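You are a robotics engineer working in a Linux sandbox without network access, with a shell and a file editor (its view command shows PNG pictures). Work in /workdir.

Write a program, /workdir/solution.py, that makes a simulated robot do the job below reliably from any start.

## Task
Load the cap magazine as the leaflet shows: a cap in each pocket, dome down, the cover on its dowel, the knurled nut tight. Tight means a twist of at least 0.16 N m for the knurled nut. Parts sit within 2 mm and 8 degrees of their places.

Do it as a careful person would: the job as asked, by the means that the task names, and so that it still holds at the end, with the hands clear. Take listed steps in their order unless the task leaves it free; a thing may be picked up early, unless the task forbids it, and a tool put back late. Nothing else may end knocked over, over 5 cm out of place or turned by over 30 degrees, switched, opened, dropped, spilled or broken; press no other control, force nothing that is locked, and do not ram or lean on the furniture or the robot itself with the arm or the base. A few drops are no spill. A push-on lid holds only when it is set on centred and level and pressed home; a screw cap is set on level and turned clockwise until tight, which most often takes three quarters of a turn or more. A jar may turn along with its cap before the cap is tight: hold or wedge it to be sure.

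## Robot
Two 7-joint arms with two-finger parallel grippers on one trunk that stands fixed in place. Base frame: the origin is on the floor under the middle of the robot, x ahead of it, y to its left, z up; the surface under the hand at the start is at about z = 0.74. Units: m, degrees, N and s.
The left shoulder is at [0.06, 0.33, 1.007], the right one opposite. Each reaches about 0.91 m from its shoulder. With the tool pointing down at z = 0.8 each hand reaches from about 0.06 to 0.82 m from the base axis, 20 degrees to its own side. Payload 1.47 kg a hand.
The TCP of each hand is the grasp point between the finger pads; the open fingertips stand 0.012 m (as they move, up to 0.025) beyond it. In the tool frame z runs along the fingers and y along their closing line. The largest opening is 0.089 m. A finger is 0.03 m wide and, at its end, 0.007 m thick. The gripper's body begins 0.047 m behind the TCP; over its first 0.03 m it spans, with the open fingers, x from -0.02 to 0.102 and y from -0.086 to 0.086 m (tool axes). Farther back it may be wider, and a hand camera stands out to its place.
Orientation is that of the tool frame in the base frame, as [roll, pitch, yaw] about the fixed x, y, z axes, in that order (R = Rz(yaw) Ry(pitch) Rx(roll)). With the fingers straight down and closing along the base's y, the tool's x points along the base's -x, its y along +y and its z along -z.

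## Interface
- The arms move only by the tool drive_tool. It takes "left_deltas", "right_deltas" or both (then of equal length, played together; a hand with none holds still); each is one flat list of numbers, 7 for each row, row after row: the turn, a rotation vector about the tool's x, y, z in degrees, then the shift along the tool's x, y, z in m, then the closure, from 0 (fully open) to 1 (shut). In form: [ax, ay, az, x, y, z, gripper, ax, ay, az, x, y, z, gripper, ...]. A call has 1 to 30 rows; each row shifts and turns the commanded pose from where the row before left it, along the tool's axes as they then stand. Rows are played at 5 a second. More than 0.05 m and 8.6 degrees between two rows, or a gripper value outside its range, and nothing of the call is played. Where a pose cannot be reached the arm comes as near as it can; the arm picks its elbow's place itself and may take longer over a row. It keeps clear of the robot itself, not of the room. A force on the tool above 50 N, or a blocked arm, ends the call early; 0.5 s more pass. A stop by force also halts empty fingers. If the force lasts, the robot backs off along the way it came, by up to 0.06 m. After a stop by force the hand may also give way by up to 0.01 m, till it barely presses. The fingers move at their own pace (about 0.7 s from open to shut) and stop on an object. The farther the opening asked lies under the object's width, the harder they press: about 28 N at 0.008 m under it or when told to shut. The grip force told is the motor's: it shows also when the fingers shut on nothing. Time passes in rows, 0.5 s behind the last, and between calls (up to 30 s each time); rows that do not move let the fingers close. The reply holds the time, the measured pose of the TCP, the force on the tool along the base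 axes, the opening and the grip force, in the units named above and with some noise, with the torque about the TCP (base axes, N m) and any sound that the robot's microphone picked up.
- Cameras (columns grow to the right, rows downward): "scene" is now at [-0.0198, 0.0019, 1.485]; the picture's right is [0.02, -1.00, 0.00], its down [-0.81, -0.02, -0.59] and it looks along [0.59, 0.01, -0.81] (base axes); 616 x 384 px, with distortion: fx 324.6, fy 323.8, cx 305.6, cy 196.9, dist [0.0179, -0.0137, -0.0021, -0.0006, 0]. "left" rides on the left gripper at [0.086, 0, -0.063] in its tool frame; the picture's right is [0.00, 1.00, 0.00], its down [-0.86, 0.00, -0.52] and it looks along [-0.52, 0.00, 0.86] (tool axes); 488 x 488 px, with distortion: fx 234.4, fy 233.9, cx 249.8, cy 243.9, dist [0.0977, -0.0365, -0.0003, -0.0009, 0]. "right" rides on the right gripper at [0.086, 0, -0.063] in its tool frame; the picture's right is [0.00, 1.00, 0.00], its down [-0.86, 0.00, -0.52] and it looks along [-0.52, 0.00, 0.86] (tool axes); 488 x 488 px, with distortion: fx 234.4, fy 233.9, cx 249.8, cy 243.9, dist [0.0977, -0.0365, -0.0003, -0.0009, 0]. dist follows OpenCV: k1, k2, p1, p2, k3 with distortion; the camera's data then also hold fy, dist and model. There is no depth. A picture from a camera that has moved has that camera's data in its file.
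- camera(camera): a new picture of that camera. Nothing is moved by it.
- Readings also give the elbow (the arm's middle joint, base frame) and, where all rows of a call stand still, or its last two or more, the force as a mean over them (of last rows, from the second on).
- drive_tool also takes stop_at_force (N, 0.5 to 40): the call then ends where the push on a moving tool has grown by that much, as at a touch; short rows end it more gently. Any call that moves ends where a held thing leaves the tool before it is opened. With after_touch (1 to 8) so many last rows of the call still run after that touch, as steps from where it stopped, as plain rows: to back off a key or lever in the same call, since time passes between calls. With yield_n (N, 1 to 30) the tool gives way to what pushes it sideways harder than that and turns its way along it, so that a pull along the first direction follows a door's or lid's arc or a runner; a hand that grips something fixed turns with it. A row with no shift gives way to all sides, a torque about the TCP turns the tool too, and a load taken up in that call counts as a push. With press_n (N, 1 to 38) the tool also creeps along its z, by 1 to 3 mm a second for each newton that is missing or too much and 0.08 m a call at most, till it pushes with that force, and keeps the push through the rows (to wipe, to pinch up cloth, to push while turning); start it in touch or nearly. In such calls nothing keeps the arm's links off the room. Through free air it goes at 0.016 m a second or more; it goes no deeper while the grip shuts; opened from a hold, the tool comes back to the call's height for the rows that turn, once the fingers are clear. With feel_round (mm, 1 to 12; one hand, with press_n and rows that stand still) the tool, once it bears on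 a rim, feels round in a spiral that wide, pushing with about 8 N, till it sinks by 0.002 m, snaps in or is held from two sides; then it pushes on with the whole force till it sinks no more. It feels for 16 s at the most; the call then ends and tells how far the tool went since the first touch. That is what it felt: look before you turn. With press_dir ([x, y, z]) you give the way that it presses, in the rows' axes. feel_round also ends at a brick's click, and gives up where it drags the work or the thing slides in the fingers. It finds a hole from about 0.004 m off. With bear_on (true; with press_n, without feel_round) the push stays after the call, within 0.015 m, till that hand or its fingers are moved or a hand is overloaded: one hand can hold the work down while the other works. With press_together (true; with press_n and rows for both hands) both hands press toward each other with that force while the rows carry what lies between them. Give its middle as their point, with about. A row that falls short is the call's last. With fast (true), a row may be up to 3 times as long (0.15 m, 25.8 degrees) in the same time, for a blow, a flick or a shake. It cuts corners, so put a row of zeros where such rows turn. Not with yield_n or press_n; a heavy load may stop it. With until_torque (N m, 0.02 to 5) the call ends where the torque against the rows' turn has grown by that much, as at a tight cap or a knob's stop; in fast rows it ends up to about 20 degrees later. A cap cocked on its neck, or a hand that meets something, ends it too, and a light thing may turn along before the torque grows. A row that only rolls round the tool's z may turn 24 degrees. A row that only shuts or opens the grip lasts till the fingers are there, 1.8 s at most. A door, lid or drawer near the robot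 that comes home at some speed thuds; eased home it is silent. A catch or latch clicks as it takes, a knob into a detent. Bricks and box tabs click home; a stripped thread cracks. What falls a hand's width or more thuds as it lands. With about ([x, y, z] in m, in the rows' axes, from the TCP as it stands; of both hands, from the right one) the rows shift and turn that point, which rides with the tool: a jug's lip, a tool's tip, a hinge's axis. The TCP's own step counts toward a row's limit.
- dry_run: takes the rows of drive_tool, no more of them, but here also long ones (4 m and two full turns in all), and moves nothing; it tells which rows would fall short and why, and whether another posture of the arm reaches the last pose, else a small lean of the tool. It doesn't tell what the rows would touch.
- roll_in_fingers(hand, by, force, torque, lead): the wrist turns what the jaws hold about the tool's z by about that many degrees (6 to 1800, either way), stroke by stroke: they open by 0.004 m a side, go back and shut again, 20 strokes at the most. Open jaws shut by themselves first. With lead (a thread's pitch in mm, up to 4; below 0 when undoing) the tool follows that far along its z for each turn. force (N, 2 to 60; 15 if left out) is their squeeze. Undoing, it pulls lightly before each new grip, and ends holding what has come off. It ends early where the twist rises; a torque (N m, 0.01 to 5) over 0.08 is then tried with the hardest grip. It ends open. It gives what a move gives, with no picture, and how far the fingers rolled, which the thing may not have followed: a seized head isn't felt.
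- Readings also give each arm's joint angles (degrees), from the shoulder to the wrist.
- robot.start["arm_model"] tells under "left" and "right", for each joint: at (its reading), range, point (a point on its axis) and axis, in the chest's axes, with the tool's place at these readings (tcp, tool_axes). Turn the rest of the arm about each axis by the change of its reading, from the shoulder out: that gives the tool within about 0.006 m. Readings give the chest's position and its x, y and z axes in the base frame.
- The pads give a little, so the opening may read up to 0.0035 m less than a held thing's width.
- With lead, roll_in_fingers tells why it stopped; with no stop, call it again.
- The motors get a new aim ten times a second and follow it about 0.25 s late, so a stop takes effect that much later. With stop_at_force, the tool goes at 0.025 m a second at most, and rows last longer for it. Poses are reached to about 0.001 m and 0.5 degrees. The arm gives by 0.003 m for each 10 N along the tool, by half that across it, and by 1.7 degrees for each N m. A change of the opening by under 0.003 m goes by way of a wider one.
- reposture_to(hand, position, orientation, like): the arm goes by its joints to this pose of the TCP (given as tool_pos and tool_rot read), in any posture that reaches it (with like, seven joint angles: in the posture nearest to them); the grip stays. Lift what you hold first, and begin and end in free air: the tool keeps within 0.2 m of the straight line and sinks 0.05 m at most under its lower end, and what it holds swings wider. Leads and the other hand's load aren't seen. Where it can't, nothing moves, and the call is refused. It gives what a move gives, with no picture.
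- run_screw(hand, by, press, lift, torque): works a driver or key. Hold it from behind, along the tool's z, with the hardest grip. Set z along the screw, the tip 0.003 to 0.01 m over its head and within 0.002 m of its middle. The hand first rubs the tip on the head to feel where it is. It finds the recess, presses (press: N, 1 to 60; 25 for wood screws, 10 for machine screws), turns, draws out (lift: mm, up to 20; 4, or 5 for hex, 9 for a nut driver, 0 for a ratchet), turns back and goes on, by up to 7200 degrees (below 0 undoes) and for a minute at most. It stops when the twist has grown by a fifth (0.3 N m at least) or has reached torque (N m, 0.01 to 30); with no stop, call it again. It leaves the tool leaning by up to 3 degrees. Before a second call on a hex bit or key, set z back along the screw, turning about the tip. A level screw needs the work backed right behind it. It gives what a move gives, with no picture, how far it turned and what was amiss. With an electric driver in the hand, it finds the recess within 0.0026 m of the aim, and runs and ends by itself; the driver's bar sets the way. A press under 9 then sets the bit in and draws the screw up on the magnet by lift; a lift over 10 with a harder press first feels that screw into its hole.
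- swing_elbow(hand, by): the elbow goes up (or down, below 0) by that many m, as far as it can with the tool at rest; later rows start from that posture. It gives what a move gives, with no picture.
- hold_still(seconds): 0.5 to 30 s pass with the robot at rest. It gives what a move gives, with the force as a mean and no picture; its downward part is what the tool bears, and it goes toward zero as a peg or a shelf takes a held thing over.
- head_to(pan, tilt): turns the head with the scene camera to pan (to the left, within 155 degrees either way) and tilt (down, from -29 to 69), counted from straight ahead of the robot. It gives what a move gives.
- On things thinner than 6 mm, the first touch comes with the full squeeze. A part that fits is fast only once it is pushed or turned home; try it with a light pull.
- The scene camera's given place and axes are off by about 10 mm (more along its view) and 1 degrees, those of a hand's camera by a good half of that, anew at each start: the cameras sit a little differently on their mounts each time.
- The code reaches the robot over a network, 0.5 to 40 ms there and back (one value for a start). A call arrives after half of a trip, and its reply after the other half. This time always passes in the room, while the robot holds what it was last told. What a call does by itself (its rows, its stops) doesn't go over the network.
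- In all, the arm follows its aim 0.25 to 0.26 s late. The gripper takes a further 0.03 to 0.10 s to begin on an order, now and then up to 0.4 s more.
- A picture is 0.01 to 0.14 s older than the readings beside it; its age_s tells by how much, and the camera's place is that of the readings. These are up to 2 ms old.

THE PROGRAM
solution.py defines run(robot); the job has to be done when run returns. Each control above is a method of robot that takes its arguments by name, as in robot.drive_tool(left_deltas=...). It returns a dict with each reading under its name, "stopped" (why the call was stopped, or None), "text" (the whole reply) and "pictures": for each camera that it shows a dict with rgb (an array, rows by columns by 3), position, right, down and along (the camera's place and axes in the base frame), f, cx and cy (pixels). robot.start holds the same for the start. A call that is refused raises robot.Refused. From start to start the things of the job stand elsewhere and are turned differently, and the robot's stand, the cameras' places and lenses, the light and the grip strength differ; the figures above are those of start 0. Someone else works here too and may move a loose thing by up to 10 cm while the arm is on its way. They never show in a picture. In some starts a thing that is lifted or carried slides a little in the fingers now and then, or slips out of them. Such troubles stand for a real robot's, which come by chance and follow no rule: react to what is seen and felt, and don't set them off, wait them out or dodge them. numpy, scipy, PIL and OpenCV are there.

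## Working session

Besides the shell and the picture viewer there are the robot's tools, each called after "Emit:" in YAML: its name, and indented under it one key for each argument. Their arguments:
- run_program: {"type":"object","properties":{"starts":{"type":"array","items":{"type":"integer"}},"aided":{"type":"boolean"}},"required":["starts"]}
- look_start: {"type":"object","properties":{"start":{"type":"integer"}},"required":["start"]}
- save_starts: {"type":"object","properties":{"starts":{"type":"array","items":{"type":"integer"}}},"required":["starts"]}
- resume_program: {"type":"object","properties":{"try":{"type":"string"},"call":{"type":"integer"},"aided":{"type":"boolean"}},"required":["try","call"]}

Start 0 reads:
clock: 0.0
left_tool_pos: [0.4492, 0.1115, 1.0415]
left_tool_rot: [-180.0, 0.0, 180.0]
left_wrist_force: [0.6, 1.5, -0.4]
left_torque: [0.02, 0.0, 0.01]
left_gripper_width: 0.0889
left_finger_force: 0.1
left_joint angles: [27.3, -6.3, 1.9, 111.7, 0.2, 74.7, -150.8]
left_elbow: [0.0774, 0.3233, 1.3037]
right_tool_pos: [0.4175, -0.2003, 1.0501]
right_tool_rot: [-180.0, 0.1, 180.0]
right_wrist_force: [0.1, -0.1, 0.2]
right_torque: [0.05, -0.01, 0.02]
right_gripper_width: 0.0889
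right_finger_force: 0.1
right_joint angles: [80.8, -31.8, -47.4, 121.6, -23.2, 81.8, -138.5]
right_elbow: [0.0797, -0.4592, 1.2754]
chest position: [-0.0, 0.0, 1.007]
chest axes: [[1.0, 0.0004, 0.0], [-0.0004, 1.0, 0.0], [0.0, 0.0, 1.0]]
head pan, tilt: [1.3, 53.8]
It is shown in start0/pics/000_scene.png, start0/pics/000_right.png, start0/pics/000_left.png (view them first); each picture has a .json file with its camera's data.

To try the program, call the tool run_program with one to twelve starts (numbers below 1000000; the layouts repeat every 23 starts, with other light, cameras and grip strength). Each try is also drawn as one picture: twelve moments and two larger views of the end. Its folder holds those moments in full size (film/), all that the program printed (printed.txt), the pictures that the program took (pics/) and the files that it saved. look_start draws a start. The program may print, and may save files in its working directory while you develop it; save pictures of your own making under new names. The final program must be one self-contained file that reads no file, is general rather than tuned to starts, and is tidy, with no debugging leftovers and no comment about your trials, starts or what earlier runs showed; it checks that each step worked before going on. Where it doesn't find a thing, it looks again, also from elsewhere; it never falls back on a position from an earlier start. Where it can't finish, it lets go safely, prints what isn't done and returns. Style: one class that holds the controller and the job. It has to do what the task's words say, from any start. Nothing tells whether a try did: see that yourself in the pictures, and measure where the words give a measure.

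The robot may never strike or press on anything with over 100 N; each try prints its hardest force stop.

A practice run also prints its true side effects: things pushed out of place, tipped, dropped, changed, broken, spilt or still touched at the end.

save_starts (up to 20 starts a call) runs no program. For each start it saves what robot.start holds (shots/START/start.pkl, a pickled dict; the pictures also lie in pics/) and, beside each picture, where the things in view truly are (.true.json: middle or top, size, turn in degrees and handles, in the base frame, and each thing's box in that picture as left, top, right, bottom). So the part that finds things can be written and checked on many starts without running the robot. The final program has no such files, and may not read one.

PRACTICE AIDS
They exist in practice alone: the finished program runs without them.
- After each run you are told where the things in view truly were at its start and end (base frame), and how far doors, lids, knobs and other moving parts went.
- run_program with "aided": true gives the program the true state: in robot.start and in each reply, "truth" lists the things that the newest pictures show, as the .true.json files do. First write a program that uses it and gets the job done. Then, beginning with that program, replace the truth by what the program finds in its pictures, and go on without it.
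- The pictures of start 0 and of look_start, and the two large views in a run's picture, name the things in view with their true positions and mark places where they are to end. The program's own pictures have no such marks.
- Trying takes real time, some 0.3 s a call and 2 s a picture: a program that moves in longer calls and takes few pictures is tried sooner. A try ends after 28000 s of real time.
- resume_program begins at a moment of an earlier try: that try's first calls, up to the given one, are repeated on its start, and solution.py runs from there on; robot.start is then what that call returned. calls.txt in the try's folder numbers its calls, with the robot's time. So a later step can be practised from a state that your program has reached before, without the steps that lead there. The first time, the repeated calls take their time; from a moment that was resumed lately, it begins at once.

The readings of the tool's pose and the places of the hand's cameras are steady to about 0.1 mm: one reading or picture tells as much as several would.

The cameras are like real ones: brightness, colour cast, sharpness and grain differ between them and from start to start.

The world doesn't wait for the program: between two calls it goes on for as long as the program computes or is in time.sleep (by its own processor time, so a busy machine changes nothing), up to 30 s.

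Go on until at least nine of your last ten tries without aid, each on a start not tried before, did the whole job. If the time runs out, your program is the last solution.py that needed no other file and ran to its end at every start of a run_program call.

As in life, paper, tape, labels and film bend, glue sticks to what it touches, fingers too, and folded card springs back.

```bash
cd /workdir; ls -laR . | head -50; cat start0/pics/*.json; nproc; python3 -c "import cv2, scipy, numpy; print(cv2.__version__, scipy.__version__, numpy.__version__)"
```

```text
.:
total 16
drwxr-xr-x  4 agent agent 4096 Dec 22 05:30 .
drwxr-xr-x 22 root  root  4096 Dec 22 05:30 ..
drwxr-xr-x  2 agent agent 4096 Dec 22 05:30 pics
drwxr-xr-x  3 agent agent 4096 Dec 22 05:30 start0

./pics:
total 8
drwxr-xr-x 2 agent agent 4096 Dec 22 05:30 .
drwxr-xr-x 4 agent agent 4096 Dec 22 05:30 ..

./start0:
total 12
drwxr-xr-x 3 agent agent 4096 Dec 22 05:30 .
drwxr-xr-x 4 agent agent 4096 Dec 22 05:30 ..
drwxr-xr-x 2 agent agent 4096 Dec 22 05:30 pics

./start0/pics:
total 864
drwxr-xr-x 2 agent agent   4096 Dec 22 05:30 .
drwxr-xr-x 3 agent agent   4096 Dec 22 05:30 ..
-rw-r--r-- 1 agent agent    275 Jan  1  1970 000_left.json
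-rw-r--r-- 1 agent agent 285996 Jan  1  1970 000_left.png
-rw-r--r-- 1 agent agent    278 Jan  1  1970 000_right.json
-rw-r--r-- 1 agent agent 273842 Jan  1  1970 000_right.png
-rw-r--r-- 1 agent agent    277 Jan  1  1970 000_scene.json
-rw-r--r-- 1 agent agent 299045 Jan  1  1970 000_scene.png
{"position": [0.3622, 0.1118, 1.1055], "right": [-0.0024, 1.0, -0.0003], "down": [0.8553, 0.0022, 0.5181], "along": [0.5181, 0.001, -0.8553], "f": 234.4, "cx": 249.8, "cy": 243.9, "fy": 233.9, "dist": [0.0977, -0.0365, -0.0003, -0.0009, 0], "model": "radial", "age_s": 0.049}{"position": [0.3308, -0.2006, 1.1133], "right": [-0.0015, 1.0, -0.0011], "down": [0.8549, 0.0018, 0.5187], "along": [0.5187, -0.0002, -0.8549], "f": 234.4, "cx": 249.8, "cy": 243.9, "fy": 233.9, "dist": [0.0977, -0.0365, -0.0003, -0.0009, 0], "model": "radial", "age_s": 0.027}{"position": [-0.0198, 0.0019, 1.485], "right": [0.0237, -0.9997, 0.0], "down": [-0.8065, -0.0191, -0.5909], "along": [0.5908, 0.014, -0.8067], "f": 324.6, "cx": 305.6, "cy": 196.9, "fy": 323.8, "dist": [0.0179, -0.0137, -0.0021, -0.0006, 0], "model": "radial", "age_s": 0.041}2
4.12.0 1.16.1 2.3.5
```

View /workdir/start0/pics/000_scene.png

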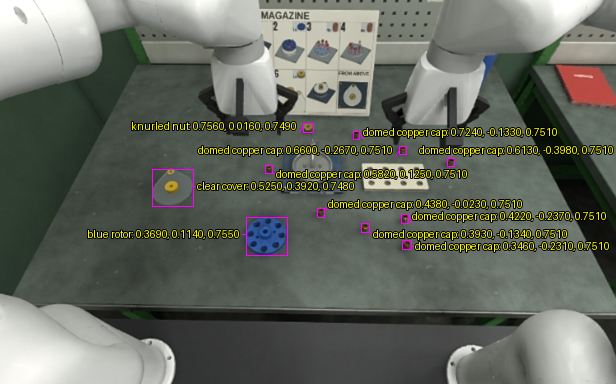

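View /workdir/start0/pics/000_right.png

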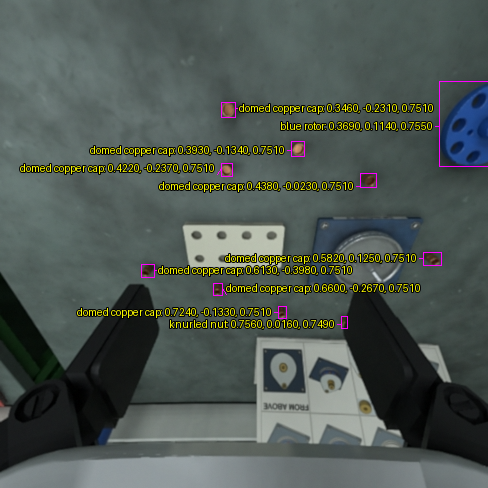

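View /workdir/start0/pics/000_left.png

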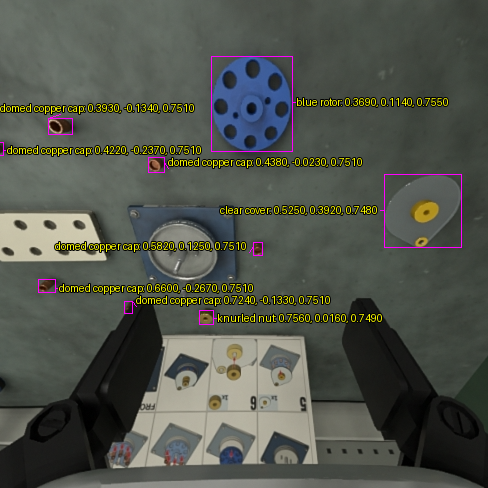

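Emit:
save_starts:
  starts: [0,1,2,3,4,5,6,7,8,9,10,11]

```text
shots/0: start.pkl, pics/000_scene.true.json, pics/000_right.true.json, pics/000_left.true.json
shots/1: start.pkl, pics/000_scene.true.json, pics/000_right.true.json, pics/000_left.true.json
shots/2: start.pkl, pics/000_scene.true.json, pics/000_right.true.json, pics/000_left.true.json
shots/3: start.pkl, pics/000_scene.true.json, pics/000_right.true.json, pics/000_left.true.json
shots/4: start.pkl, pics/000_scene.true.json, pics/000_right.true.json, pics/000_left.true.json
shots/5: start.pkl, pics/000_scene.true.json, pics/000_right.true.json, pics/000_left.true.json
shots/6: start.pkl, pics/000_scene.true.json, pics/000_right.true.json, pics/000_left.true.json
shots/7: start.pkl, pics/000_scene.true.json, pics/000_right.true.json, pics/000_left.true.json
shots/8: start.pkl, pics/000_scene.true.json, pics/000_right.true.json, pics/000_left.true.json
shots/9: start.pkl, pics/000_scene.true.json, pics/000_right.true.json, pics/000_left.true.json
shots/10: start.pkl, pics/000_scene.true.json, pics/000_right.true.json, pics/000_left.true.json
shots/11: start.pkl, pics/000_scene.true.json, pics/000_right.true.json, pics/000_left.true.json
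```

Emit:
look_start:
  start: 1

```text
clock: 0.0
left_tool_pos: [0.4352, 0.1573, 1.0661]
left_tool_rot: [-180.0, 0.0, -180.0]
left_wrist_force: [-0.1, 0.4, -0.4]
left_torque: [0.0, 0.04, -0.02]
left_gripper_width: 0.0889
left_finger_force: 0.1
left_joint angles: [39.9, -13.2, -13.4, 114.2, -3.1, 78.7, -152.5]
left_elbow: [0.0531, 0.351, 1.3065]
right_tool_pos: [0.4721, -0.3029, 1.0298]
right_tool_rot: [-180.0, 0.0, -180.0]
right_wrist_force: [-0.6, 0.5, 0.0]
right_torque: [-0.01, 0.0, -0.01]
right_gripper_width: 0.0887
right_finger_force: 0.2
right_joint angles: [68.1, -24.2, -54.4, 119.2, -20.1, 76.3, -158.9]
right_elbow: [0.0662, -0.4331, 1.2867]
chest position: [-0.0001, 0.0, 1.0069]
chest axes: [[1.0, 0.0004, 0.0], [-0.0004, 1.0, 0.0], [0.0, 0.0, 1.0]]
head pan, tilt: [-1.4, 51.1]
pictures: runs/002_start1/pics/000_scene.png, runs/002_start1/pics/000_right.png, runs/002_start1/pics/000_left.png
```

```bash
cd /workdir; ls shots/0 shots/0/pics; cat shots/0/pics/000_scene.true.json; echo; python3 -c "
import pickle
d=pickle.load(open('shots/0/start.pkl','rb'))
for k,v in d.items():
    if k=='pictures':
        for c,p in v.items(): print(c,{a:(b if a!='rgb' else b.shape) for a,b in p.items()})
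    else: print(k, v)
"
```

```text
shots/0:
pics
start.pkl

shots/0/pics:
000_left.json
000_left.png
000_left.true.json
000_right.json
000_right.png
000_right.true.json
000_scene.json
000_scene.png
000_scene.true.json
{"time_s": 0.0, "things": [{"name": "blue rotor", "centre": [0.369, 0.114, 0.755], "size": [0.101, 0.101, 0.03], "yaw": -70.0, "tilt": 0, "foot_top_z": [0.74, 0.77], "box": [246, 217, 287, 255]}, {"name": "clear cover", "centre": [0.525, 0.392, 0.748], "size": [0.11, 0.131, 0.016], "yaw": -71.0, "tilt": 0, "foot_top_z": [0.74, 0.756], "box": [152, 169, 193, 206]}, {"name": "domed copper cap", "centre": [0.346, -0.231, 0.751], "size": [0.016, 0.016, 0.023], "yaw": 30.0, "tilt": 0, "foot_top_z": [0.74, 0.763], "box": [402, 240, 411, 249]}, {"name": "domed copper cap", "centre": [0.613, -0.398, 0.751], "size": [0.016, 0.016, 0.023], "yaw": 72.0, "tilt": 0, "foot_top_z": [0.74, 0.763], "box": [447, 158, 454, 166]}, {"name": "domed copper cap", "centre": [0.422, -0.237, 0.751], "size": [0.016, 0.016, 0.023], "yaw": -102.0, "tilt": 0, "foot_top_z": [0.74, 0.763], "box": [401, 214, 408, 223]}, {"name": "domed copper cap", "centre": [0.724, -0.133, 0.751], "size": [0.016, 0.016, 0.023], "yaw": 107.0, "tilt": 0, "foot_top_z": [0.74, 0.763], "box": [353, 131, 359, 139]}, {"name": "domed copper cap", "centre": [0.582, 0.125, 0.751], "size": [0.016, 0.016, 0.023], "yaw": 38.0, "tilt": 0, "foot_top_z": [0.74, 0.763], "box": [265, 165, 272, 173]}, {"name": "domed copper cap", "centre": [0.438, -0.023, 0.751], "size": [0.016, 0.016, 0.023], "yaw": 162.0, "tilt": 0, "foot_top_z": [0.74, 0.763], "box": [317, 208, 324, 217]}, {"name": "domed copper cap", "centre": [0.66, -0.267, 0.751], "size": [0.016, 0.016, 0.023], "yaw": -2.0, "tilt": 0, "foot_top_z": [0.74, 0.763], "box":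 [399, 146, 406, 154]}, {"name": "domed copper cap", "centre": [0.393, -0.134, 0.751], "size": [0.016, 0.016, 0.023], "yaw": -1.0, "tilt": 0, "foot_top_z": [0.74, 0.763], "box": [361, 223, 369, 232]}, {"name": "knurled nut", "centre": [0.756, 0.016, 0.749], "size": [0.03, 0.03, 0.018], "yaw": -54.0, "tilt": 0, "foot_top_z": [0.74, 0.758], "box": [303, 123, 313, 132]}]}
stopped None
text clock: 0.0
left_tool_pos: [0.4492, 0.1115, 1.0415]
left_tool_rot: [-180.0, 0.0, 180.0]
left_wrist_force: [0.6, 1.5, -0.4]
left_torque: [0.02, 0.0, 0.01]
left_gripper_width: 0.0889
left_finger_force: 0.1
left_joint angles: [27.3, -6.3, 1.9, 111.7, 0.2, 74.7, -150.8]
left_elbow: [0.0774, 0.3233, 1.3037]
right_tool_pos: [0.4175, -0.2003, 1.0501]
right_tool_rot: [-180.0, 0.1, 180.0]
right_wrist_force: [0.1, -0.1, 0.2]
right_torque: [0.05, -0.01, 0.02]
right_gripper_width: 0.0889
right_finger_force: 0.1
right_joint angles: [80.8, -31.8, -47.4, 121.6, -23.2, 81.8, -138.5]
right_elbow: [0.0797, -0.4592, 1.2754]
chest position: [-0.0, 0.0, 1.007]
chest axes: [[1.0, 0.0004, 0.0], [-0.0004, 1.0, 0.0], [0.0, 0.0, 1.0]]
head pan, tilt: [1.3, 53.8]
clock 0.0
left_tool_pos [0.4492, 0.1115, 1.0415]
left_tool_rot [-180.0, 0.0, 180.0]
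left_wrist_force [0.6, 1.5, -0.4]
left_torque [0.02, 0.0, 0.01]
left_gripper_width 0.0889
left_finger_force 0.1
left_joint angles [27.3, -6.3, 1.9, 111.7, 0.2, 74.7, -150.8]
left_elbow [0.0774, 0.3233, 1.3037]
right_tool_pos [0.4175, -0.2003, 1.0501]
right_tool_rot [-180.0, 0.1, 180.0]
right_wrist_force [0.1, -0.1, 0.2]
right_torque [0.05, -0.01, 0.02]
right_gripper_width 0.0889
right_finger_force 0.1
right_joint angles [80.8, -31.8, -47.4, 121.6, -23.2, 81.8, -138.5]
right_elbow [0.0797, -0.4592, 1.2754]
chest position [-0.0, 0.0, 1.007]
chest axes [[1.0, 0.0004, 0.0], [-0.0004, 1.0, 0.0], [0.0, 0.0, 1.0]]
head pan, tilt [1.3, 53.8]
scene {'position': array([-0.0198,  0.0019,  1.485 ]), 'right': array([ 0.0237, -0.9997,  0.    ]), 'down': array([-0.8065, -0.0191, -0.5909]), 'along': array([ 0.5908,  0.014 , -0.8067]), 'f': 324.6, 'cx': 305.6, 'cy': 196.9, 'fy': 323.8, 'dist': array([ 0.0179, -0.0137, -0.0021, -0.0006,  0.    ]), 'model': 'radial', 'age_s': 0.041, 'rgb': (384, 616, 3)}
right {'position': array([ 0.3308, -0.2006,  1.1133]), 'right': array([-0.0015,  1.    , -0.0011]), 'down': array([0.8549, 0.0018, 0.5187]), 'along': array([ 5.187e-01, -2.000e-04, -8.549e-01]), 'f': 234.4, 'cx': 249.8, 'cy': 243.9, 'fy': 233.9, 'dist': array([ 0.0977, -0.0365, -0.0003, -0.0009,  0.    ]), 'model': 'radial', 'age_s': 0.027, 'rgb': (488, 488, 3)}
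left {'position': array([0.3622, 0.1118, 1.1055]), 'right': array([-2.4e-03,  1.0e+00, -3.0e-04]), 'down': array([0.8553, 0.0022, 0.5181]), 'along': array([ 0.5181,  0.001 , -0.8553]), 'f': 234.4, 'cx': 249.8, 'cy': 243.9, 'fy': 233.9, 'dist': array([ 0.0977, -0.0365, -0.0003, -0.0009,  0.    ]), 'model': 'radial', 'age_s': 0.049, 'rgb': (488, 488, 3)}
arm_model {'left': {'at': [27.3, -6.35, 1.95, 111.67, 0.22, 74.68, -150.8], 'range': [[-175.0, 175.0], [-116.0, 118.0], [-175.0, 175.0], [-3.0, 181.0], [-175.0, 175.0], [-95.0, 178.0], [-175.0, 175.0]], 'point': [[0.06, 0.33, 0.0], [0.06, 0.33, 0.0], [0.0312, 0.3449, 0.2912], [0.0767, 0.3194, 0.297], [0.3829, 0.1481, 0.2812], [0.3829, 0.1481, 0.2812], [0.4493, 0.1111, 0.1842]], 'axis': [[0.0, 0.0, -1.0], [0.4586, 0.8886, 0.0], [0.0983, -0.0507, -0.9939], [0.4883, 0.8727, 0.0038], [-0.8421, 0.4701, 0.2643], [0.4874, 0.8732, 0.0], [0.0, -0.0001, 1.0]], 'slides': [False, False, False, False, False, False, False], 'tcp': [0.4493, 0.1111, 0.0344], 'tool_axes': [[-1.0, -0.0004, 0.0], [-0.0004, 1.0, 0.0001], [0.0, 0.0001, -1.0]]}, 'right': {'at': [80.76, -31.84, -47.43, 121.62, -23.16, 81.84, -138.53], 'range': [[-175.0, 175.0], [-116.0, 118.0], [-175.0, 175.0], [-3.0, 181.0], [-175.0, 175.0], [-95.0, 178.0], [-175.0, 175.0]], 'point': [[0.06, -0.33, 0.0], [0.06, -0.33, 0.0], [0.0352, -0.4825, 0.2489], [0.0782, -0.459, 0.2677], [0.36, -0.2506, 0.2897], [0.36, -0.2506, 0.2897], [0.4171, -0.2004, 0.1928]], 'axis': [[0.0, 0.0, 1.0], [-0.987, 0.1606, 0.0], [-0.0847, -0.5206, 0.8496], [-0.5673, 0.7262, 0.3885], [0.742, 0.6553, -0.1416], [-0.6621, 0.7494, -0.0009], [0.001, -0.0004, -1.0]], 'slides': [False, False, False, False, False, False, False], 'tcp': [0.4172, -0.2004, 0.043], 'tool_axes': [[-1.0, 0.0002, -0.001], [0.0002, 1.0, -0.0004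], [0.001, -0.0004, -1.0]]}}
```

View /workdir/runs/002_start1/pics/000_scene.png

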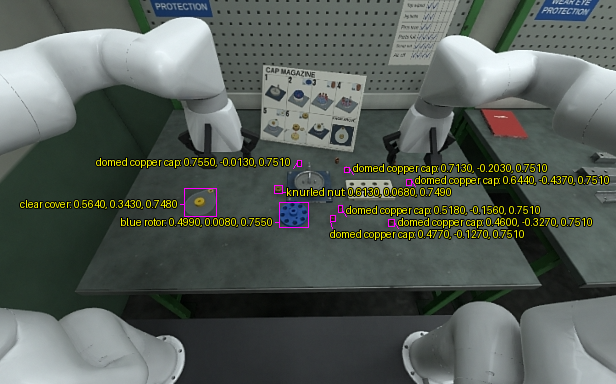

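```bash
cd /workdir; mkdir -p tmp; python3 -c "
import cv2,numpy as np
for s in range(12):
    a=cv2.imread(f'shots/{s}/pics/000_scene.png'); print(s,a.shape, cv2.imread(f'shots/{s}/pics/000_left.png').shape, open(f'shots/{s}/pics/000_scene.json').read()[-200:]); print(open(f'shots/{s}/pics/000_left.json').read()[-200:])
ims=[cv2.resize(cv2.imread(f'shots/{s}/pics/000_scene.png'),(616,384)) for s in range(12)]
cv2.imwrite('tmp/m.png',np.vstack([np.hstack(ims[i*3:i*3+3]) for i in range(4)]))
a=cv2.imread('shots/0/pics/000_left.png');b=cv2.imread('shots/0/pics/000_right.png')
cv2.imwrite('tmp/h.png',cv2.resize(np.hstack([a,b]),None,fx=2,fy=2,interpolation=cv2.INTER_CUBIC))
"
```

```text
0 (384, 616, 3) (488, 488, 3) ": [-0.8065, -0.0191, -0.5909], "along": [0.5908, 0.014, -0.8067], "f": 324.6, "cx": 305.6, "cy": 196.9, "fy": 323.8, "dist": [0.0179, -0.0137, -0.0021, -0.0006, 0], "model": "radial", "age_s": 0.041}
own": [0.8553, 0.0022, 0.5181], "along": [0.5181, 0.001, -0.8553], "f": 234.4, "cx": 249.8, "cy": 243.9, "fy": 233.9, "dist": [0.0977, -0.0365, -0.0003, -0.0009, 0], "model": "radial", "age_s": 0.049}
1 (384, 616, 3) (488, 488, 3) : [-0.7777, 0.0185, -0.6284], "along": [0.6282, -0.0149, -0.7779], "f": 255.6, "cx": 305.6, "cy": 196.9, "fy": 255.0, "dist": [0.0179, -0.0137, -0.0021, -0.0006, 0], "model": "radial", "age_s": 0.026}
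wn": [0.8555, 0.0011, 0.5177], "along": [0.5177, 0.0025, -0.8555], "f": 234.4, "cx": 249.8, "cy": 243.9, "fy": 233.9, "dist": [0.0977, -0.0365, -0.0003, -0.0009, 0], "model": "radial", "age_s": 0.042}
2 (384, 616, 3) (488, 488, 3) : [-0.7886, -0.1603, -0.5936], "along": [0.5817, 0.1182, -0.8047], "f": 298.9, "cx": 305.6, "cy": 196.9, "fy": 298.3, "dist": [0.0179, -0.0137, -0.0021, -0.0006, 0], "model": "radial", "age_s": 0.039}
n": [0.8554, 0.0015, 0.5179], "along": [0.5179, -0.0004, -0.8554], "f": 234.4, "cx": 249.8, "cy": 243.9, "fy": 233.9, "dist": [0.0977, -0.0365, -0.0003, -0.0009, 0], "model": "radial", "age_s": 0.039}
3 (384, 616, 3) (488, 488, 3) : [-0.7863, -0.1323, -0.6034], "along": [0.5951, 0.1001, -0.7974], "f": 254.6, "cx": 305.6, "cy": 196.9, "fy": 254.0, "dist": [0.0179, -0.0137, -0.0021, -0.0006, 0], "model": "radial", "age_s": 0.105}
wn": [0.8562, 0.0006, 0.5167], "along": [0.5167, 0.0014, -0.8562], "f": 234.4, "cx": 249.8, "cy": 243.9, "fy": 233.9, "dist": [0.0977, -0.0365, -0.0003, -0.0009, 0], "model": "radial", "age_s": 0.114}
4 (384, 616, 3) (488, 488, 3) : [-0.8007, -0.0572, -0.5964], "along": [0.5948, 0.0425, -0.8027], "f": 247.1, "cx": 305.6, "cy": 196.9, "fy": 246.6, "dist": [0.0179, -0.0137, -0.0021, -0.0006, 0], "model": "radial", "age_s": 0.087}
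"down": [0.856, -0.0001, 0.517], "along": [0.517, 0.0015, -0.856], "f": 234.4, "cx": 249.8, "cy": 243.9, "fy": 233.9, "dist": [0.0977, -0.0365, -0.0003, -0.0009, 0], "model": "radial", "age_s": 0.067}
5 (384, 616, 3) (488, 488, 3) ": [-0.7705, 0.061, -0.6346], "along": [0.6326, -0.0501, -0.7729], "f": 260.4, "cx": 305.6, "cy": 196.9, "fy": 259.8, "dist": [0.0179, -0.0137, -0.0021, -0.0006, 0], "model": "radial", "age_s": 0.034}
wn": [0.8552, 0.0012, 0.5183], "along": [0.5183, 0.0008, -0.8552], "f": 234.4, "cx": 249.8, "cy": 243.9, "fy": 233.9, "dist": [0.0977, -0.0365, -0.0003, -0.0009, 0], "model": "radial", "age_s": 0.029}
6 (384, 616, 3) (488, 488, 3) : [-0.7767, -0.0743, -0.6255], "along": [0.6226, 0.0595, -0.7803], "f": 283.8, "cx": 305.6, "cy": 196.9, "fy": 283.2, "dist": [0.0179, -0.0137, -0.0021, -0.0006, 0], "model": "radial", "age_s": 0.042}
own": [0.8554, 0.0004, 0.5181], "along": [0.5181, 0.001, -0.8554], "f": 234.4, "cx": 249.8, "cy": 243.9, "fy": 233.9, "dist": [0.0977, -0.0365, -0.0003, -0.0009, 0], "model": "radial", "age_s": 0.025}
7 (384, 616, 3) (488, 488, 3) : [-0.7903, 0.0875, -0.6065], "along": [0.6028, -0.0667, -0.7951], "f": 306.0, "cx": 305.6, "cy": 196.9, "fy": 305.3, "dist": [0.0179, -0.0137, -0.0021, -0.0006, 0], "model": "radial", "age_s": 0.028}
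"down": [0.856, 0.0018, 0.5171], "along": [0.517, 0.0018, -0.856], "f": 234.4, "cx": 249.8, "cy": 243.9, "fy": 233.9, "dist": [0.0977, -0.0365, -0.0003, -0.0009, 0], "model": "radial", "age_s": 0.032}
8 (384, 616, 3) (488, 488, 3) ": [-0.7861, 0.0203, -0.6177], "along": [0.6175, -0.016, -0.7864], "f": 274.0, "cx": 305.6, "cy": 196.9, "fy": 273.3, "dist": [0.0179, -0.0137, -0.0021, -0.0006, 0], "model": "radial", "age_s": 0.128}
n": [0.8556, 0.0007, 0.5177], "along": [0.5177, -0.0017, -0.8556], "f": 234.4, "cx": 249.8, "cy": 243.9, "fy": 233.9, "dist": [0.0977, -0.0365, -0.0003, -0.0009, 0], "model": "radial", "age_s": 0.111}
9 (384, 616, 3) (488, 488, 3) wn": [-0.807, -0.1293, -0.5763], "along": [0.569, 0.0912, -0.8173], "f": 246.6, "cx": 305.6, "cy": 196.9, "fy": 246.1, "dist": [0.0179, -0.0137, -0.0021, -0.0006, 0], "model": "radial", "age_s": 0.03}
n": [0.8558, 0.0009, 0.5173], "along": [0.5173, -0.0007, -0.8558], "f": 234.4, "cx": 249.8, "cy": 243.9, "fy": 233.9, "dist": [0.0977, -0.0365, -0.0003, -0.0009, 0], "model": "radial", "age_s": 0.046}
10 (384, 616, 3) (488, 488, 3) ": [-0.7817, 0.0697, -0.6197], "along": [0.6173, -0.055, -0.7848], "f": 257.4, "cx": 305.6, "cy": 196.9, "fy": 256.8, "dist": [0.0179, -0.0137, -0.0021, -0.0006, 0], "model": "radial", "age_s": 0.108}
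n": [0.8559, 0.0009, 0.5172], "along": [0.5172, -0.0009, -0.8559], "f": 234.4, "cx": 249.8, "cy": 243.9, "fy": 233.9, "dist": [0.0977, -0.0365, -0.0003, -0.0009, 0], "model": "radial", "age_s": 0.101}
11 (384, 616, 3) (488, 488, 3) n": [-0.7765, -0.0922, -0.6233], "along": [0.619, 0.0735, -0.782], "f": 271.4, "cx": 305.6, "cy": 196.9, "fy": 270.8, "dist": [0.0179, -0.0137, -0.0021, -0.0006, 0], "model": "radial", "age_s": 0.132}
down": [0.8553, 0.0003, 0.518], "along": [0.518, 0.0005, -0.8553], "f": 234.4, "cx": 249.8, "cy": 243.9, "fy": 233.9, "dist": [0.0977, -0.0365, -0.0003, -0.0009, 0], "model": "radial", "age_s": 0.123}
```

View /workdir/tmp/m.png

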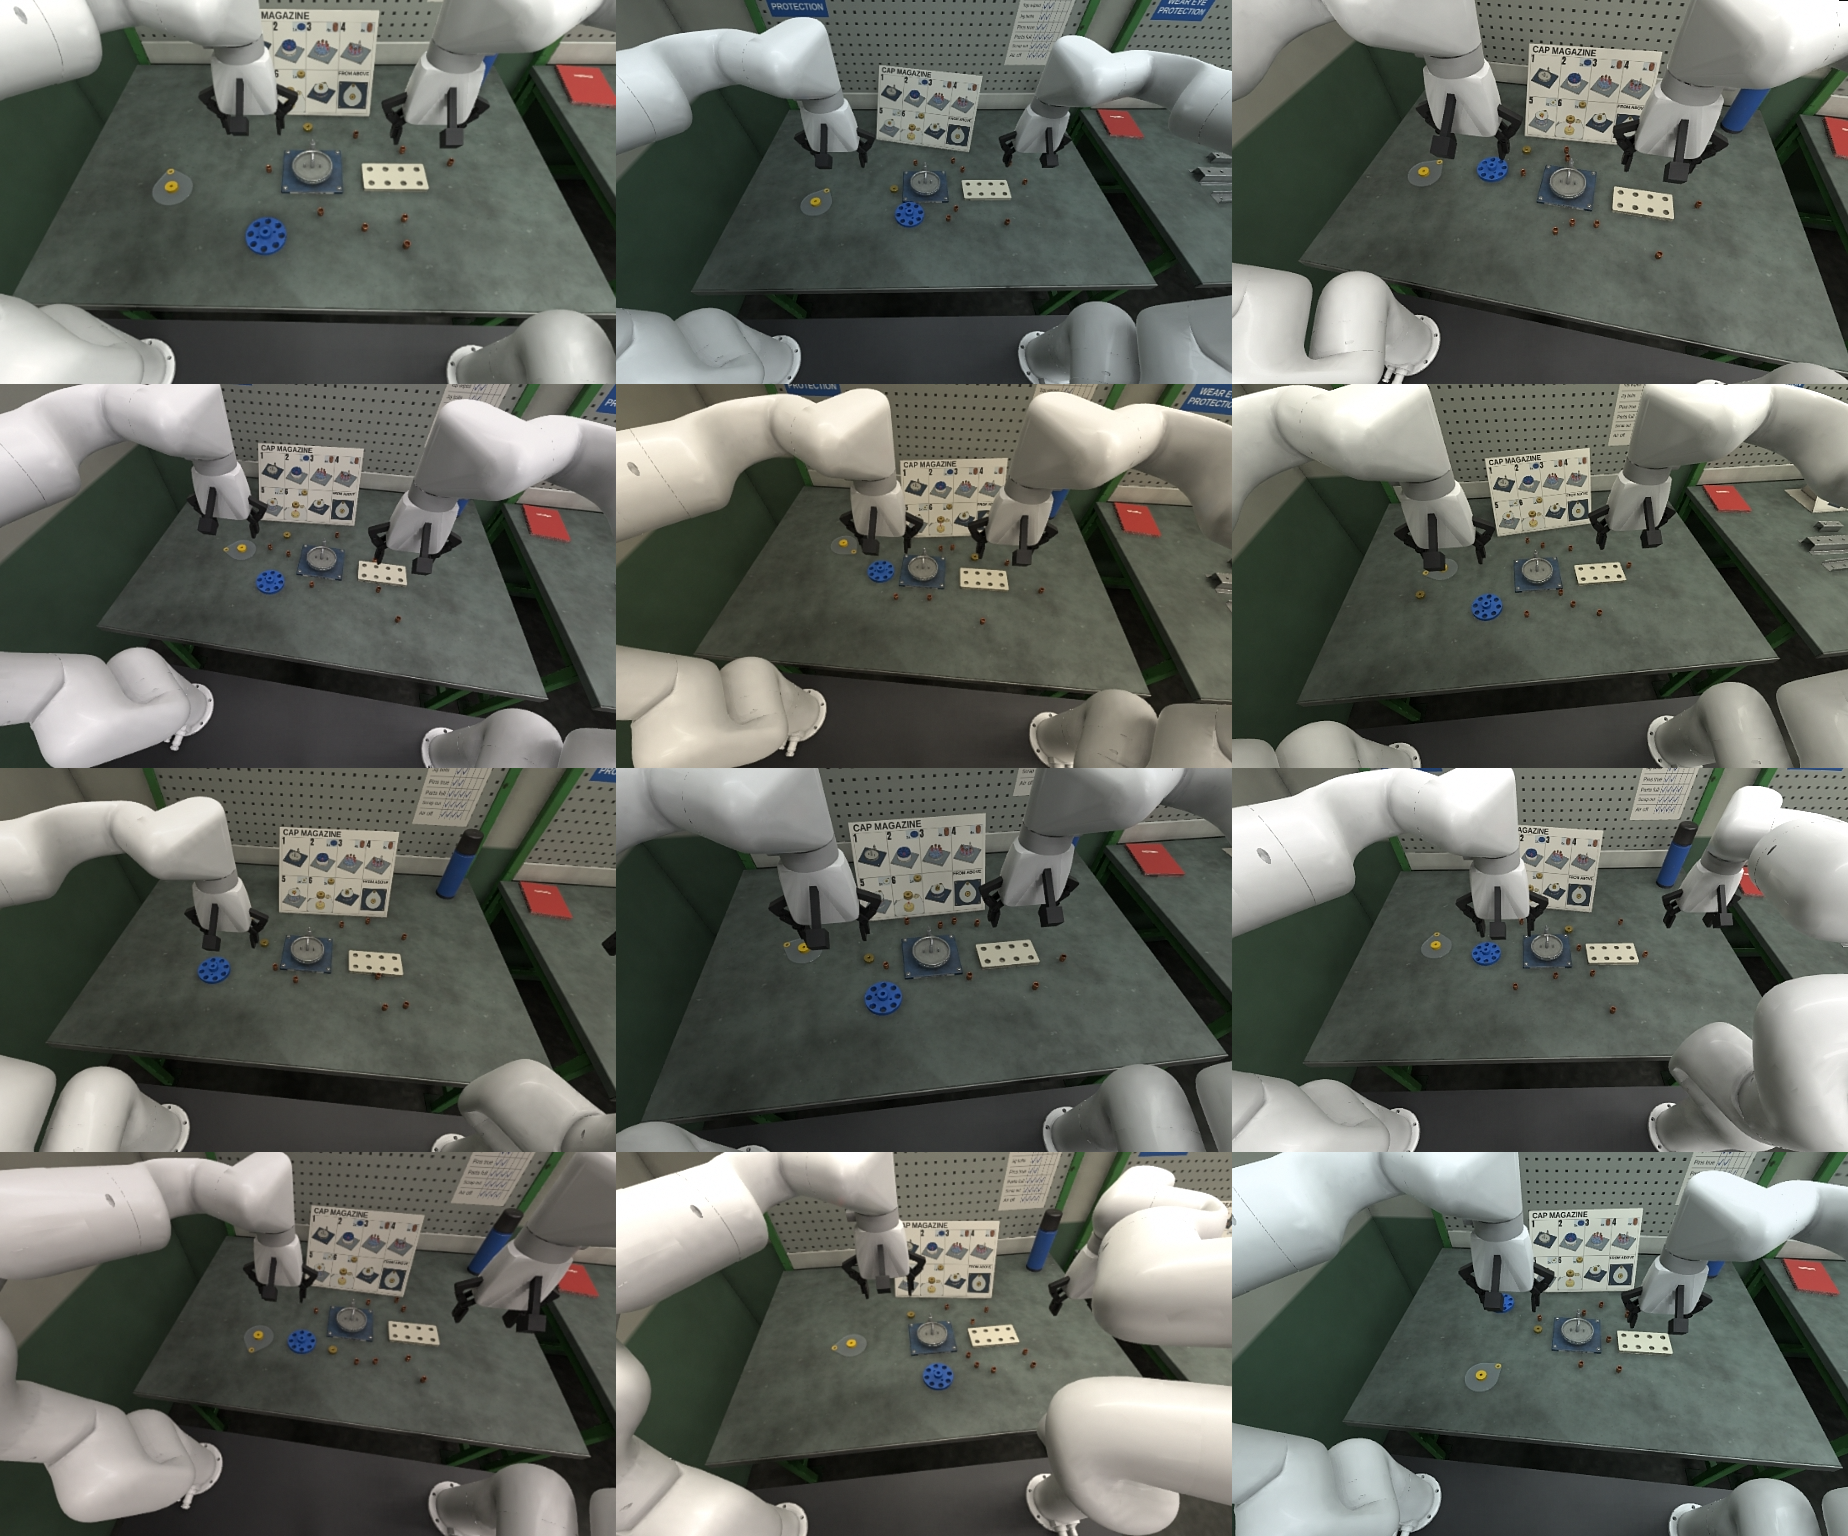

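View /workdir/tmp/h.png

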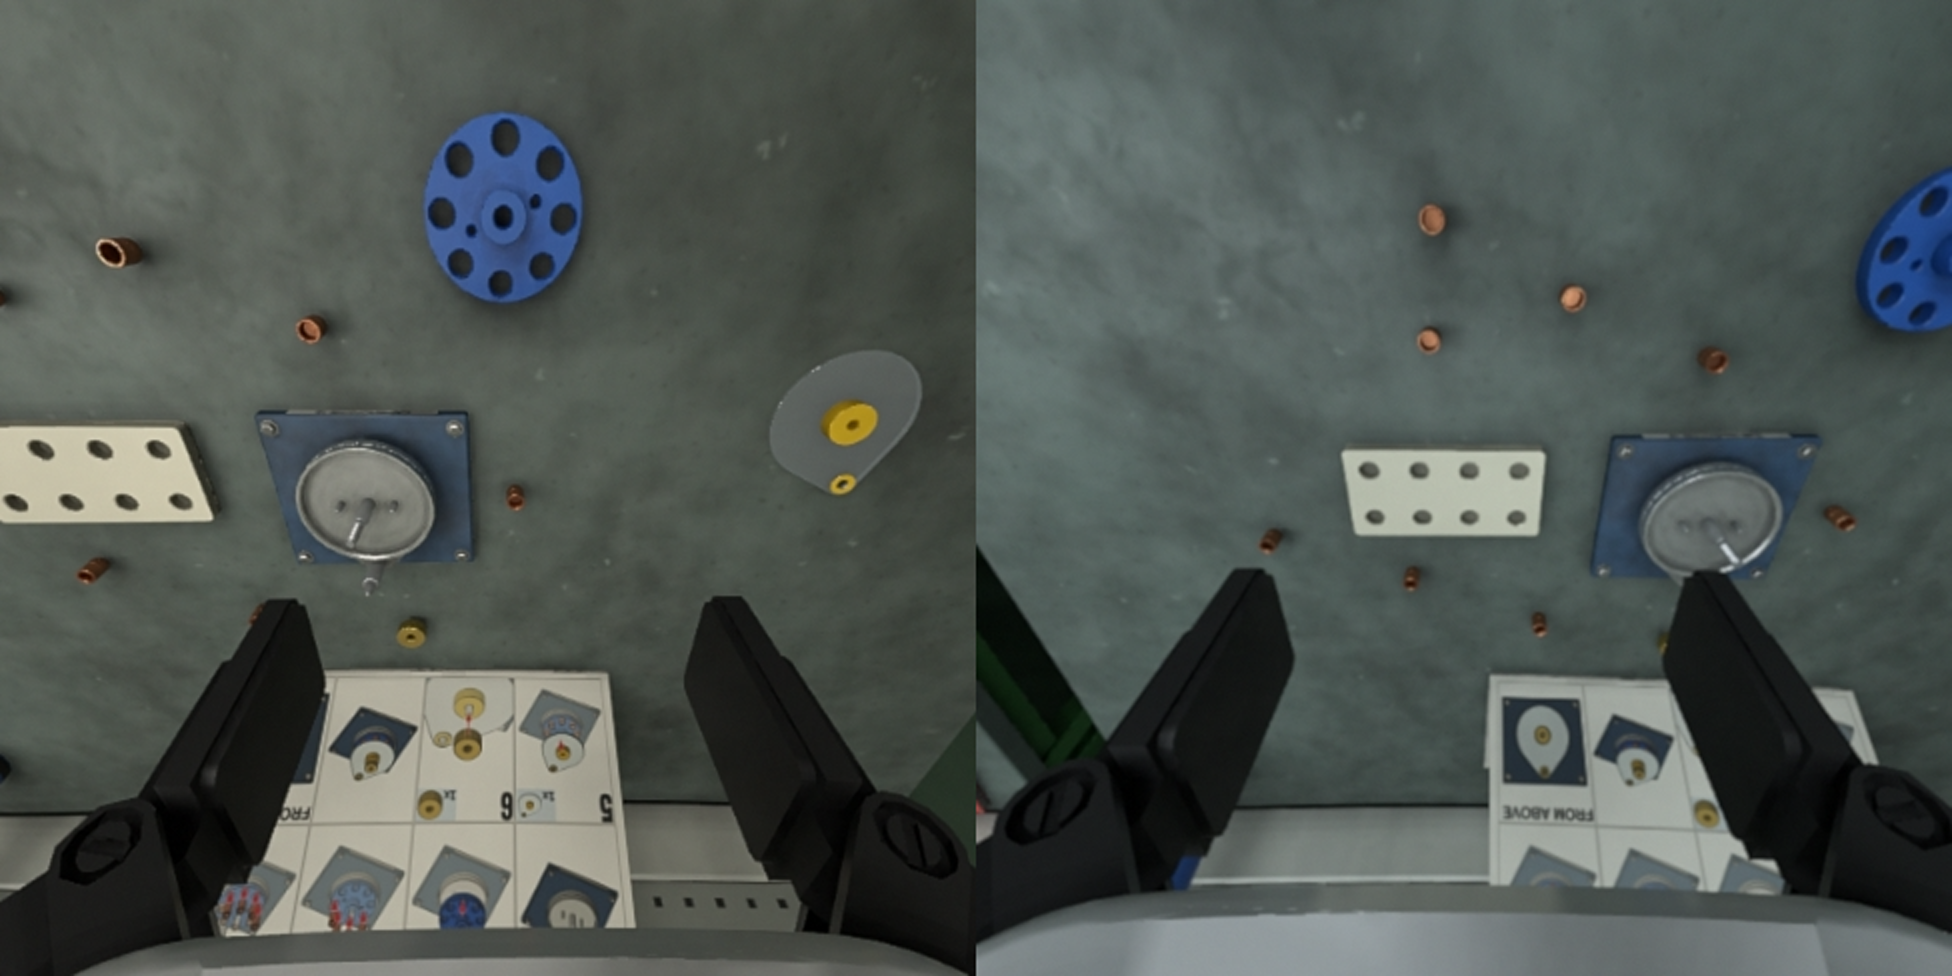

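Emit:
save_starts:
  starts: [12,13,14,15,16,17,18,19,20,21,22]

```text
shots/12: start.pkl, pics/000_scene.true.json, pics/000_right.true.json, pics/000_left.true.json
shots/13: start.pkl, pics/000_scene.true.json, pics/000_right.true.json, pics/000_left.true.json
shots/14: start.pkl, pics/000_scene.true.json, pics/000_right.true.json, pics/000_left.true.json
shots/15: start.pkl, pics/000_scene.true.json, pics/000_right.true.json, pics/000_left.true.json
shots/16: start.pkl, pics/000_scene.true.json, pics/000_right.true.json, pics/000_left.true.json
shots/17: start.pkl, pics/000_scene.true.json, pics/000_right.true.json, pics/000_left.true.json
shots/18: start.pkl, pics/000_scene.true.json, pics/000_right.true.json, pics/000_left.true.json
shots/19: start.pkl, pics/000_scene.true.json, pics/000_right.true.json, pics/000_left.true.json
shots/20: start.pkl, pics/000_scene.true.json, pics/000_right.true.json, pics/000_left.true.json
shots/21: start.pkl, pics/000_scene.true.json, pics/000_right.true.json, pics/000_left.true.json
shots/22: start.pkl, pics/000_scene.true.json, pics/000_right.true.json, pics/000_left.true.json
```

```bash
cd /workdir; python3 -c "
import json,glob
for s in range(23):
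    seen={}
    for c in ['scene','left','right']:
        try: d=json.load(open(f'shots/{s}/pics/000_{c}.true.json'))
        except: continue
        for t in d['things']:
            seen[(t['name'],tuple(t['centre']))]=t
    caps=[t for k,t in seen.items() if 'cap' in k[0]]
    print(s, [(t['name'][:7],t['centre'][:2],t['yaw']) for k,t in sorted(seen.items()) if 'cap' not in k[0]], len(caps), set((t['tilt'],t['centre'][2],tuple(t['size'])) for t in caps))
    print('     ',[tuple(t['centre'][:2]) for t in caps])
"
```

```text
0 [('blue ro', [0.369, 0.114], -70.0), ('clear c', [0.525, 0.392], -71.0), ('knurled', [0.756, 0.016], -54.0)] 8 {(0, 0.751, (0.016, 0.016, 0.023))}
      [(0.346, -0.231), (0.613, -0.398), (0.422, -0.237), (0.724, -0.133), (0.582, 0.125), (0.438, -0.023), (0.66, -0.267), (0.393, -0.134)]
1 [('blue ro', [0.499, 0.008], 30.0), ('clear c', [0.564, 0.343], -112.0), ('knurled', [0.613, 0.068], -145.0)] 8 {(0, 0.751, (0.016, 0.016, 0.023))}
      [(0.748, -0.402), (0.46, -0.327), (0.755, -0.013), (0.644, -0.437), (0.766, -0.169), (0.518, -0.156), (0.477, -0.127), (0.713, -0.203)]
2 [('blue ro', [0.608, 0.306], -143.0), ('clear c', [0.559, 0.519], -117.0), ('knurled', [0.713, 0.213], 16.0)] 8 {(0, 0.751, (0.016, 0.016, 0.023))}
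      [(0.583, -0.34), (0.7, 0.069), (0.447, 0.017), (0.391, -0.221), (0.606, 0.2), (0.41, 0.06), (0.738, 0.078), (0.456, -0.051)]
3 [('blue ro', [0.503, 0.221], -111.0), ('clear c', [0.643, 0.384], 10.0), ('knurled', [0.75, 0.211], -60.0)] 8 {(0, 0.751, (0.016, 0.016, 0.023))}
      [(0.669, 0.263), (0.419, -0.227), (0.53, -0.166), (0.511, 0.071), (0.665, -0.329), (0.785, 0.004), (0.644, 0.183), (0.666, -0.152)]
4 [('blue ro', [0.566, 0.213], -77.0), ('clear c', [0.692, 0.388], 144.0), ('knurled', [0.667, -0.151], 67.0)] 8 {(0, 0.751, (0.016, 0.016, 0.023))}
      [(0.45, 0.136), (0.647, -0.276), (0.379, -0.165), (0.457, 0.017), (0.714, -0.061), (0.524, -0.384), (0.704, -0.012), (0.676, -0.332)]
5 [('blue ro', [0.5, 0.131], 149.0), ('clear c', [0.691, 0.315], 14.0), ('knurled', [0.569, 0.362], 168.0)] 8 {(0, 0.751, (0.016, 0.016, 0.023))}
      [(0.456, 0.0), (0.438, -0.238), (0.813, -0.025), (0.48, -0.158), (0.778, -0.085), (0.75, -0.194), (0.637, -0.398), (0.533, -0.124)]
6 [('blue ro', [0.527, 0.346], 179.0), ('clear c', [0.786, 0.3], 10.0), ('knurled', [0.66, 0.205], 69.0)] 8 {(0, 0.751, (0.016, 0.016, 0.023))}
      [(0.782, -0.065), (0.438, -0.198), (0.511, 0.077), (0.812, -0.163), (0.555, 0.15), (0.741, -0.291), (0.452, -0.261), (0.553, -0.185)]
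7 [('blue ro', [0.446, 0.049], 65.0), ('clear c', [0.658, 0.295], -24.0), ('knurled', [0.587, 0.087], 128.0)] 8 {(0, 0.751, (0.016, 0.016, 0.023))}
      [(0.698, -0.268), (0.434, -0.375), (0.523, -0.49), (0.716, -0.195), (0.734, -0.039), (0.554, 0.037), (0.703, -0.147), (0.488, -0.199)]
8 [('blue ro', [0.622, 0.166], -109.0), ('clear c', [0.672, 0.356], -79.0), ('knurled', [0.734, -0.138], 172.0)] 8 {(0, 0.751, (0.016, 0.016, 0.023))}
      [(0.38, -0.241), (0.781, 0.044), (0.77, -0.345), (0.636, -0.166), (0.472, 0.058), (0.522, -0.2), (0.601, -0.397), (0.514, -0.075)]
9 [('blue ro', [0.516, 0.122], -14.0), ('clear c', [0.509, 0.286], 81.0), ('knurled', [0.491, 0.007], 140.0)] 8 {(0, 0.751, (0.016, 0.016, 0.023))}
      [(0.671, 0.089), (0.747, -0.115), (0.415, -0.293), (0.453, -0.078), (0.492, -0.252), (0.775, -0.23), (0.728, -0.253), (0.464, -0.141)]
10 [('blue ro', [0.453, -0.099], -153.0), ('clear c', [0.63, 0.214], 7.0), ('knurled', [0.759, -0.029], -168.0)] 8 {(0, 0.751, (0.016, 0.016, 0.023))}
      [(0.454, -0.289), (0.69, -0.27), (0.526, -0.218), (0.788, -0.182), (0.752, -0.341), (0.46, -0.429), (0.518, -0.421), (0.481, -0.237)]
11 [('blue ro', [0.774, 0.254], -129.0), ('clear c', [0.435, 0.245], -135.0), ('knurled', [0.64, 0.091], 117.0)] 8 {(0, 0.751, (0.016, 0.016, 0.023))}
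      [(0.738, -0.075), (0.488, -0.187), (0.74, -0.235), (0.78, -0.241), (0.787, -0.14), (0.698, 0.091), (0.612, -0.161), (0.497, -0.065)]
12 [('blue ro', [0.486, 0.277], -20.0), ('clear c', [0.662, 0.313], -176.0), ('knurled', [0.768, 0.06], 29.0)] 8 {(0, 0.751, (0.016, 0.016, 0.023))}
      [(0.727, -0.235), (0.476, 0.116), (0.52, -0.143), (0.763, -0.118), (0.655, -0.256), (0.728, 0.214), (0.694, -0.09), (0.536, -0.041)]
13 [('blue ro', [0.605, 0.319], 78.0), ('clear c', [0.773, 0.388], -10.0), ('knurled', [0.737, 0.212], -155.0)] 8 {(0, 0.751, (0.016, 0.016, 0.023))}
      [(0.673, -0.156), (0.704, -0.024), (0.724, -0.148), (0.512, -0.037), (0.7, -0.108), (0.542, 0.209), (0.467, 0.14), (0.745, 0.047)]
14 [('blue ro', [0.602, 0.09], -118.0), ('clear c', [0.656, 0.381], 140.0), ('knurled', [0.446, -0.162], -142.0)] 8 {(0, 0.751, (0.016, 0.016, 0.023))}
      [(0.66, -0.316), (0.454, -0.016), (0.768, -0.218), (0.733, -0.122), (0.673, -0.209), (0.378, -0.194), (0.751, -0.065), (0.742, -0.416)]
15 [('blue ro', [0.626, 0.198], 107.0), ('clear c', [0.627, 0.446], -69.0), ('knurled', [0.817, 0.022], 21.0)] 8 {(0, 0.751, (0.016, 0.016, 0.023))}
      [(0.53, -0.083), (0.436, -0.1), (0.721, -0.25), (0.426, -0.23), (0.367, -0.118), (0.467, -0.138), (0.508, 0.072), (0.775, -0.093)]
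16 [('blue ro', [0.391, 0.371], -173.0), ('clear c', [0.644, 0.491], -155.0), ('knurled', [0.598, 0.309], 57.0)] 8 {(0, 0.751, (0.016, 0.016, 0.023))}
      [(0.425, 0.225), (0.744, -0.258), (0.727, 0.076), (0.451, -0.217), (0.643, -0.131), (0.748, 0.02), (0.749, -0.316), (0.632, -0.31)]
17 [('blue ro', [0.53, 0.3], -50.0), ('clear c', [0.501, 0.478], -52.0), ('knurled', [0.752, 0.032], -125.0)] 8 {(0, 0.751, (0.016, 0.016, 0.023))}
      [(0.7, 0.094), (0.417, -0.004), (0.443, -0.215), (0.344, -0.042), (0.673, -0.089), (0.707, -0.2), (0.695, -0.021), (0.659, -0.168)]
18 [('blue ro', [0.409, 0.009], 129.0), ('clear c', [0.541, 0.448], 40.0), ('knurled', [0.518, 0.257], 169.0)] 8 {(0, 0.751, (0.016, 0.016, 0.023))}
      [(0.397, -0.193), (0.675, 0.063), (0.4, -0.091), (0.695, -0.23), (0.567, 0.241), (0.625, 0.202), (0.546, -0.051), (0.671, -0.161)]
19 [('blue ro', [0.518, 0.235], -165.0), ('clear c', [0.52, 0.426], -109.0), ('knurled', [0.692, -0.008], -115.0)] 8 {(0, 0.751, (0.016, 0.016, 0.023))}
      [(0.74, 0.04), (0.64, -0.092), (0.465, -0.108), (0.538, -0.06), (0.443, 0.033), (0.396, 0.062), (0.634, -0.143), (0.732, -0.101)]
20 [('blue ro', [0.638, 0.138], 86.0), ('clear c', [0.635, 0.328], 61.0), ('knurled', [0.724, -0.05], -83.0)] 8 {(0, 0.751, (0.016, 0.016, 0.023))}
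      [(0.366, -0.204), (0.638, -0.165), (0.707, -0.206), (0.444, -0.03), (0.77, -0.05), (0.628, -0.398), (0.469, -0.078), (0.369, -0.084)]
21 [('blue ro', [0.482, 0.192], -75.0), ('clear c', [0.693, 0.358], -53.0), ('knurled', [0.453, -0.1], -9.0)] 8 {(0, 0.751, (0.016, 0.016, 0.023))}
      [(0.696, -0.325), (0.44, -0.223), (0.58, -0.489), (0.758, -0.305), (0.453, 0.096), (0.754, -0.427), (0.7, -0.217), (0.614, -0.211)]
22 [('blue ro', [0.437, -0.033], 165.0), ('clear c', [0.49, 0.325], -93.0), ('knurled', [0.761, -0.024], -22.0)] 8 {(0, 0.751, (0.016, 0.016, 0.023))}
      [(0.71, -0.128), (0.754, -0.191), (0.712, -0.001), (0.717, -0.333), (0.712, -0.253), (0.635, -0.169), (0.385, -0.28), (0.455, -0.386)]
```

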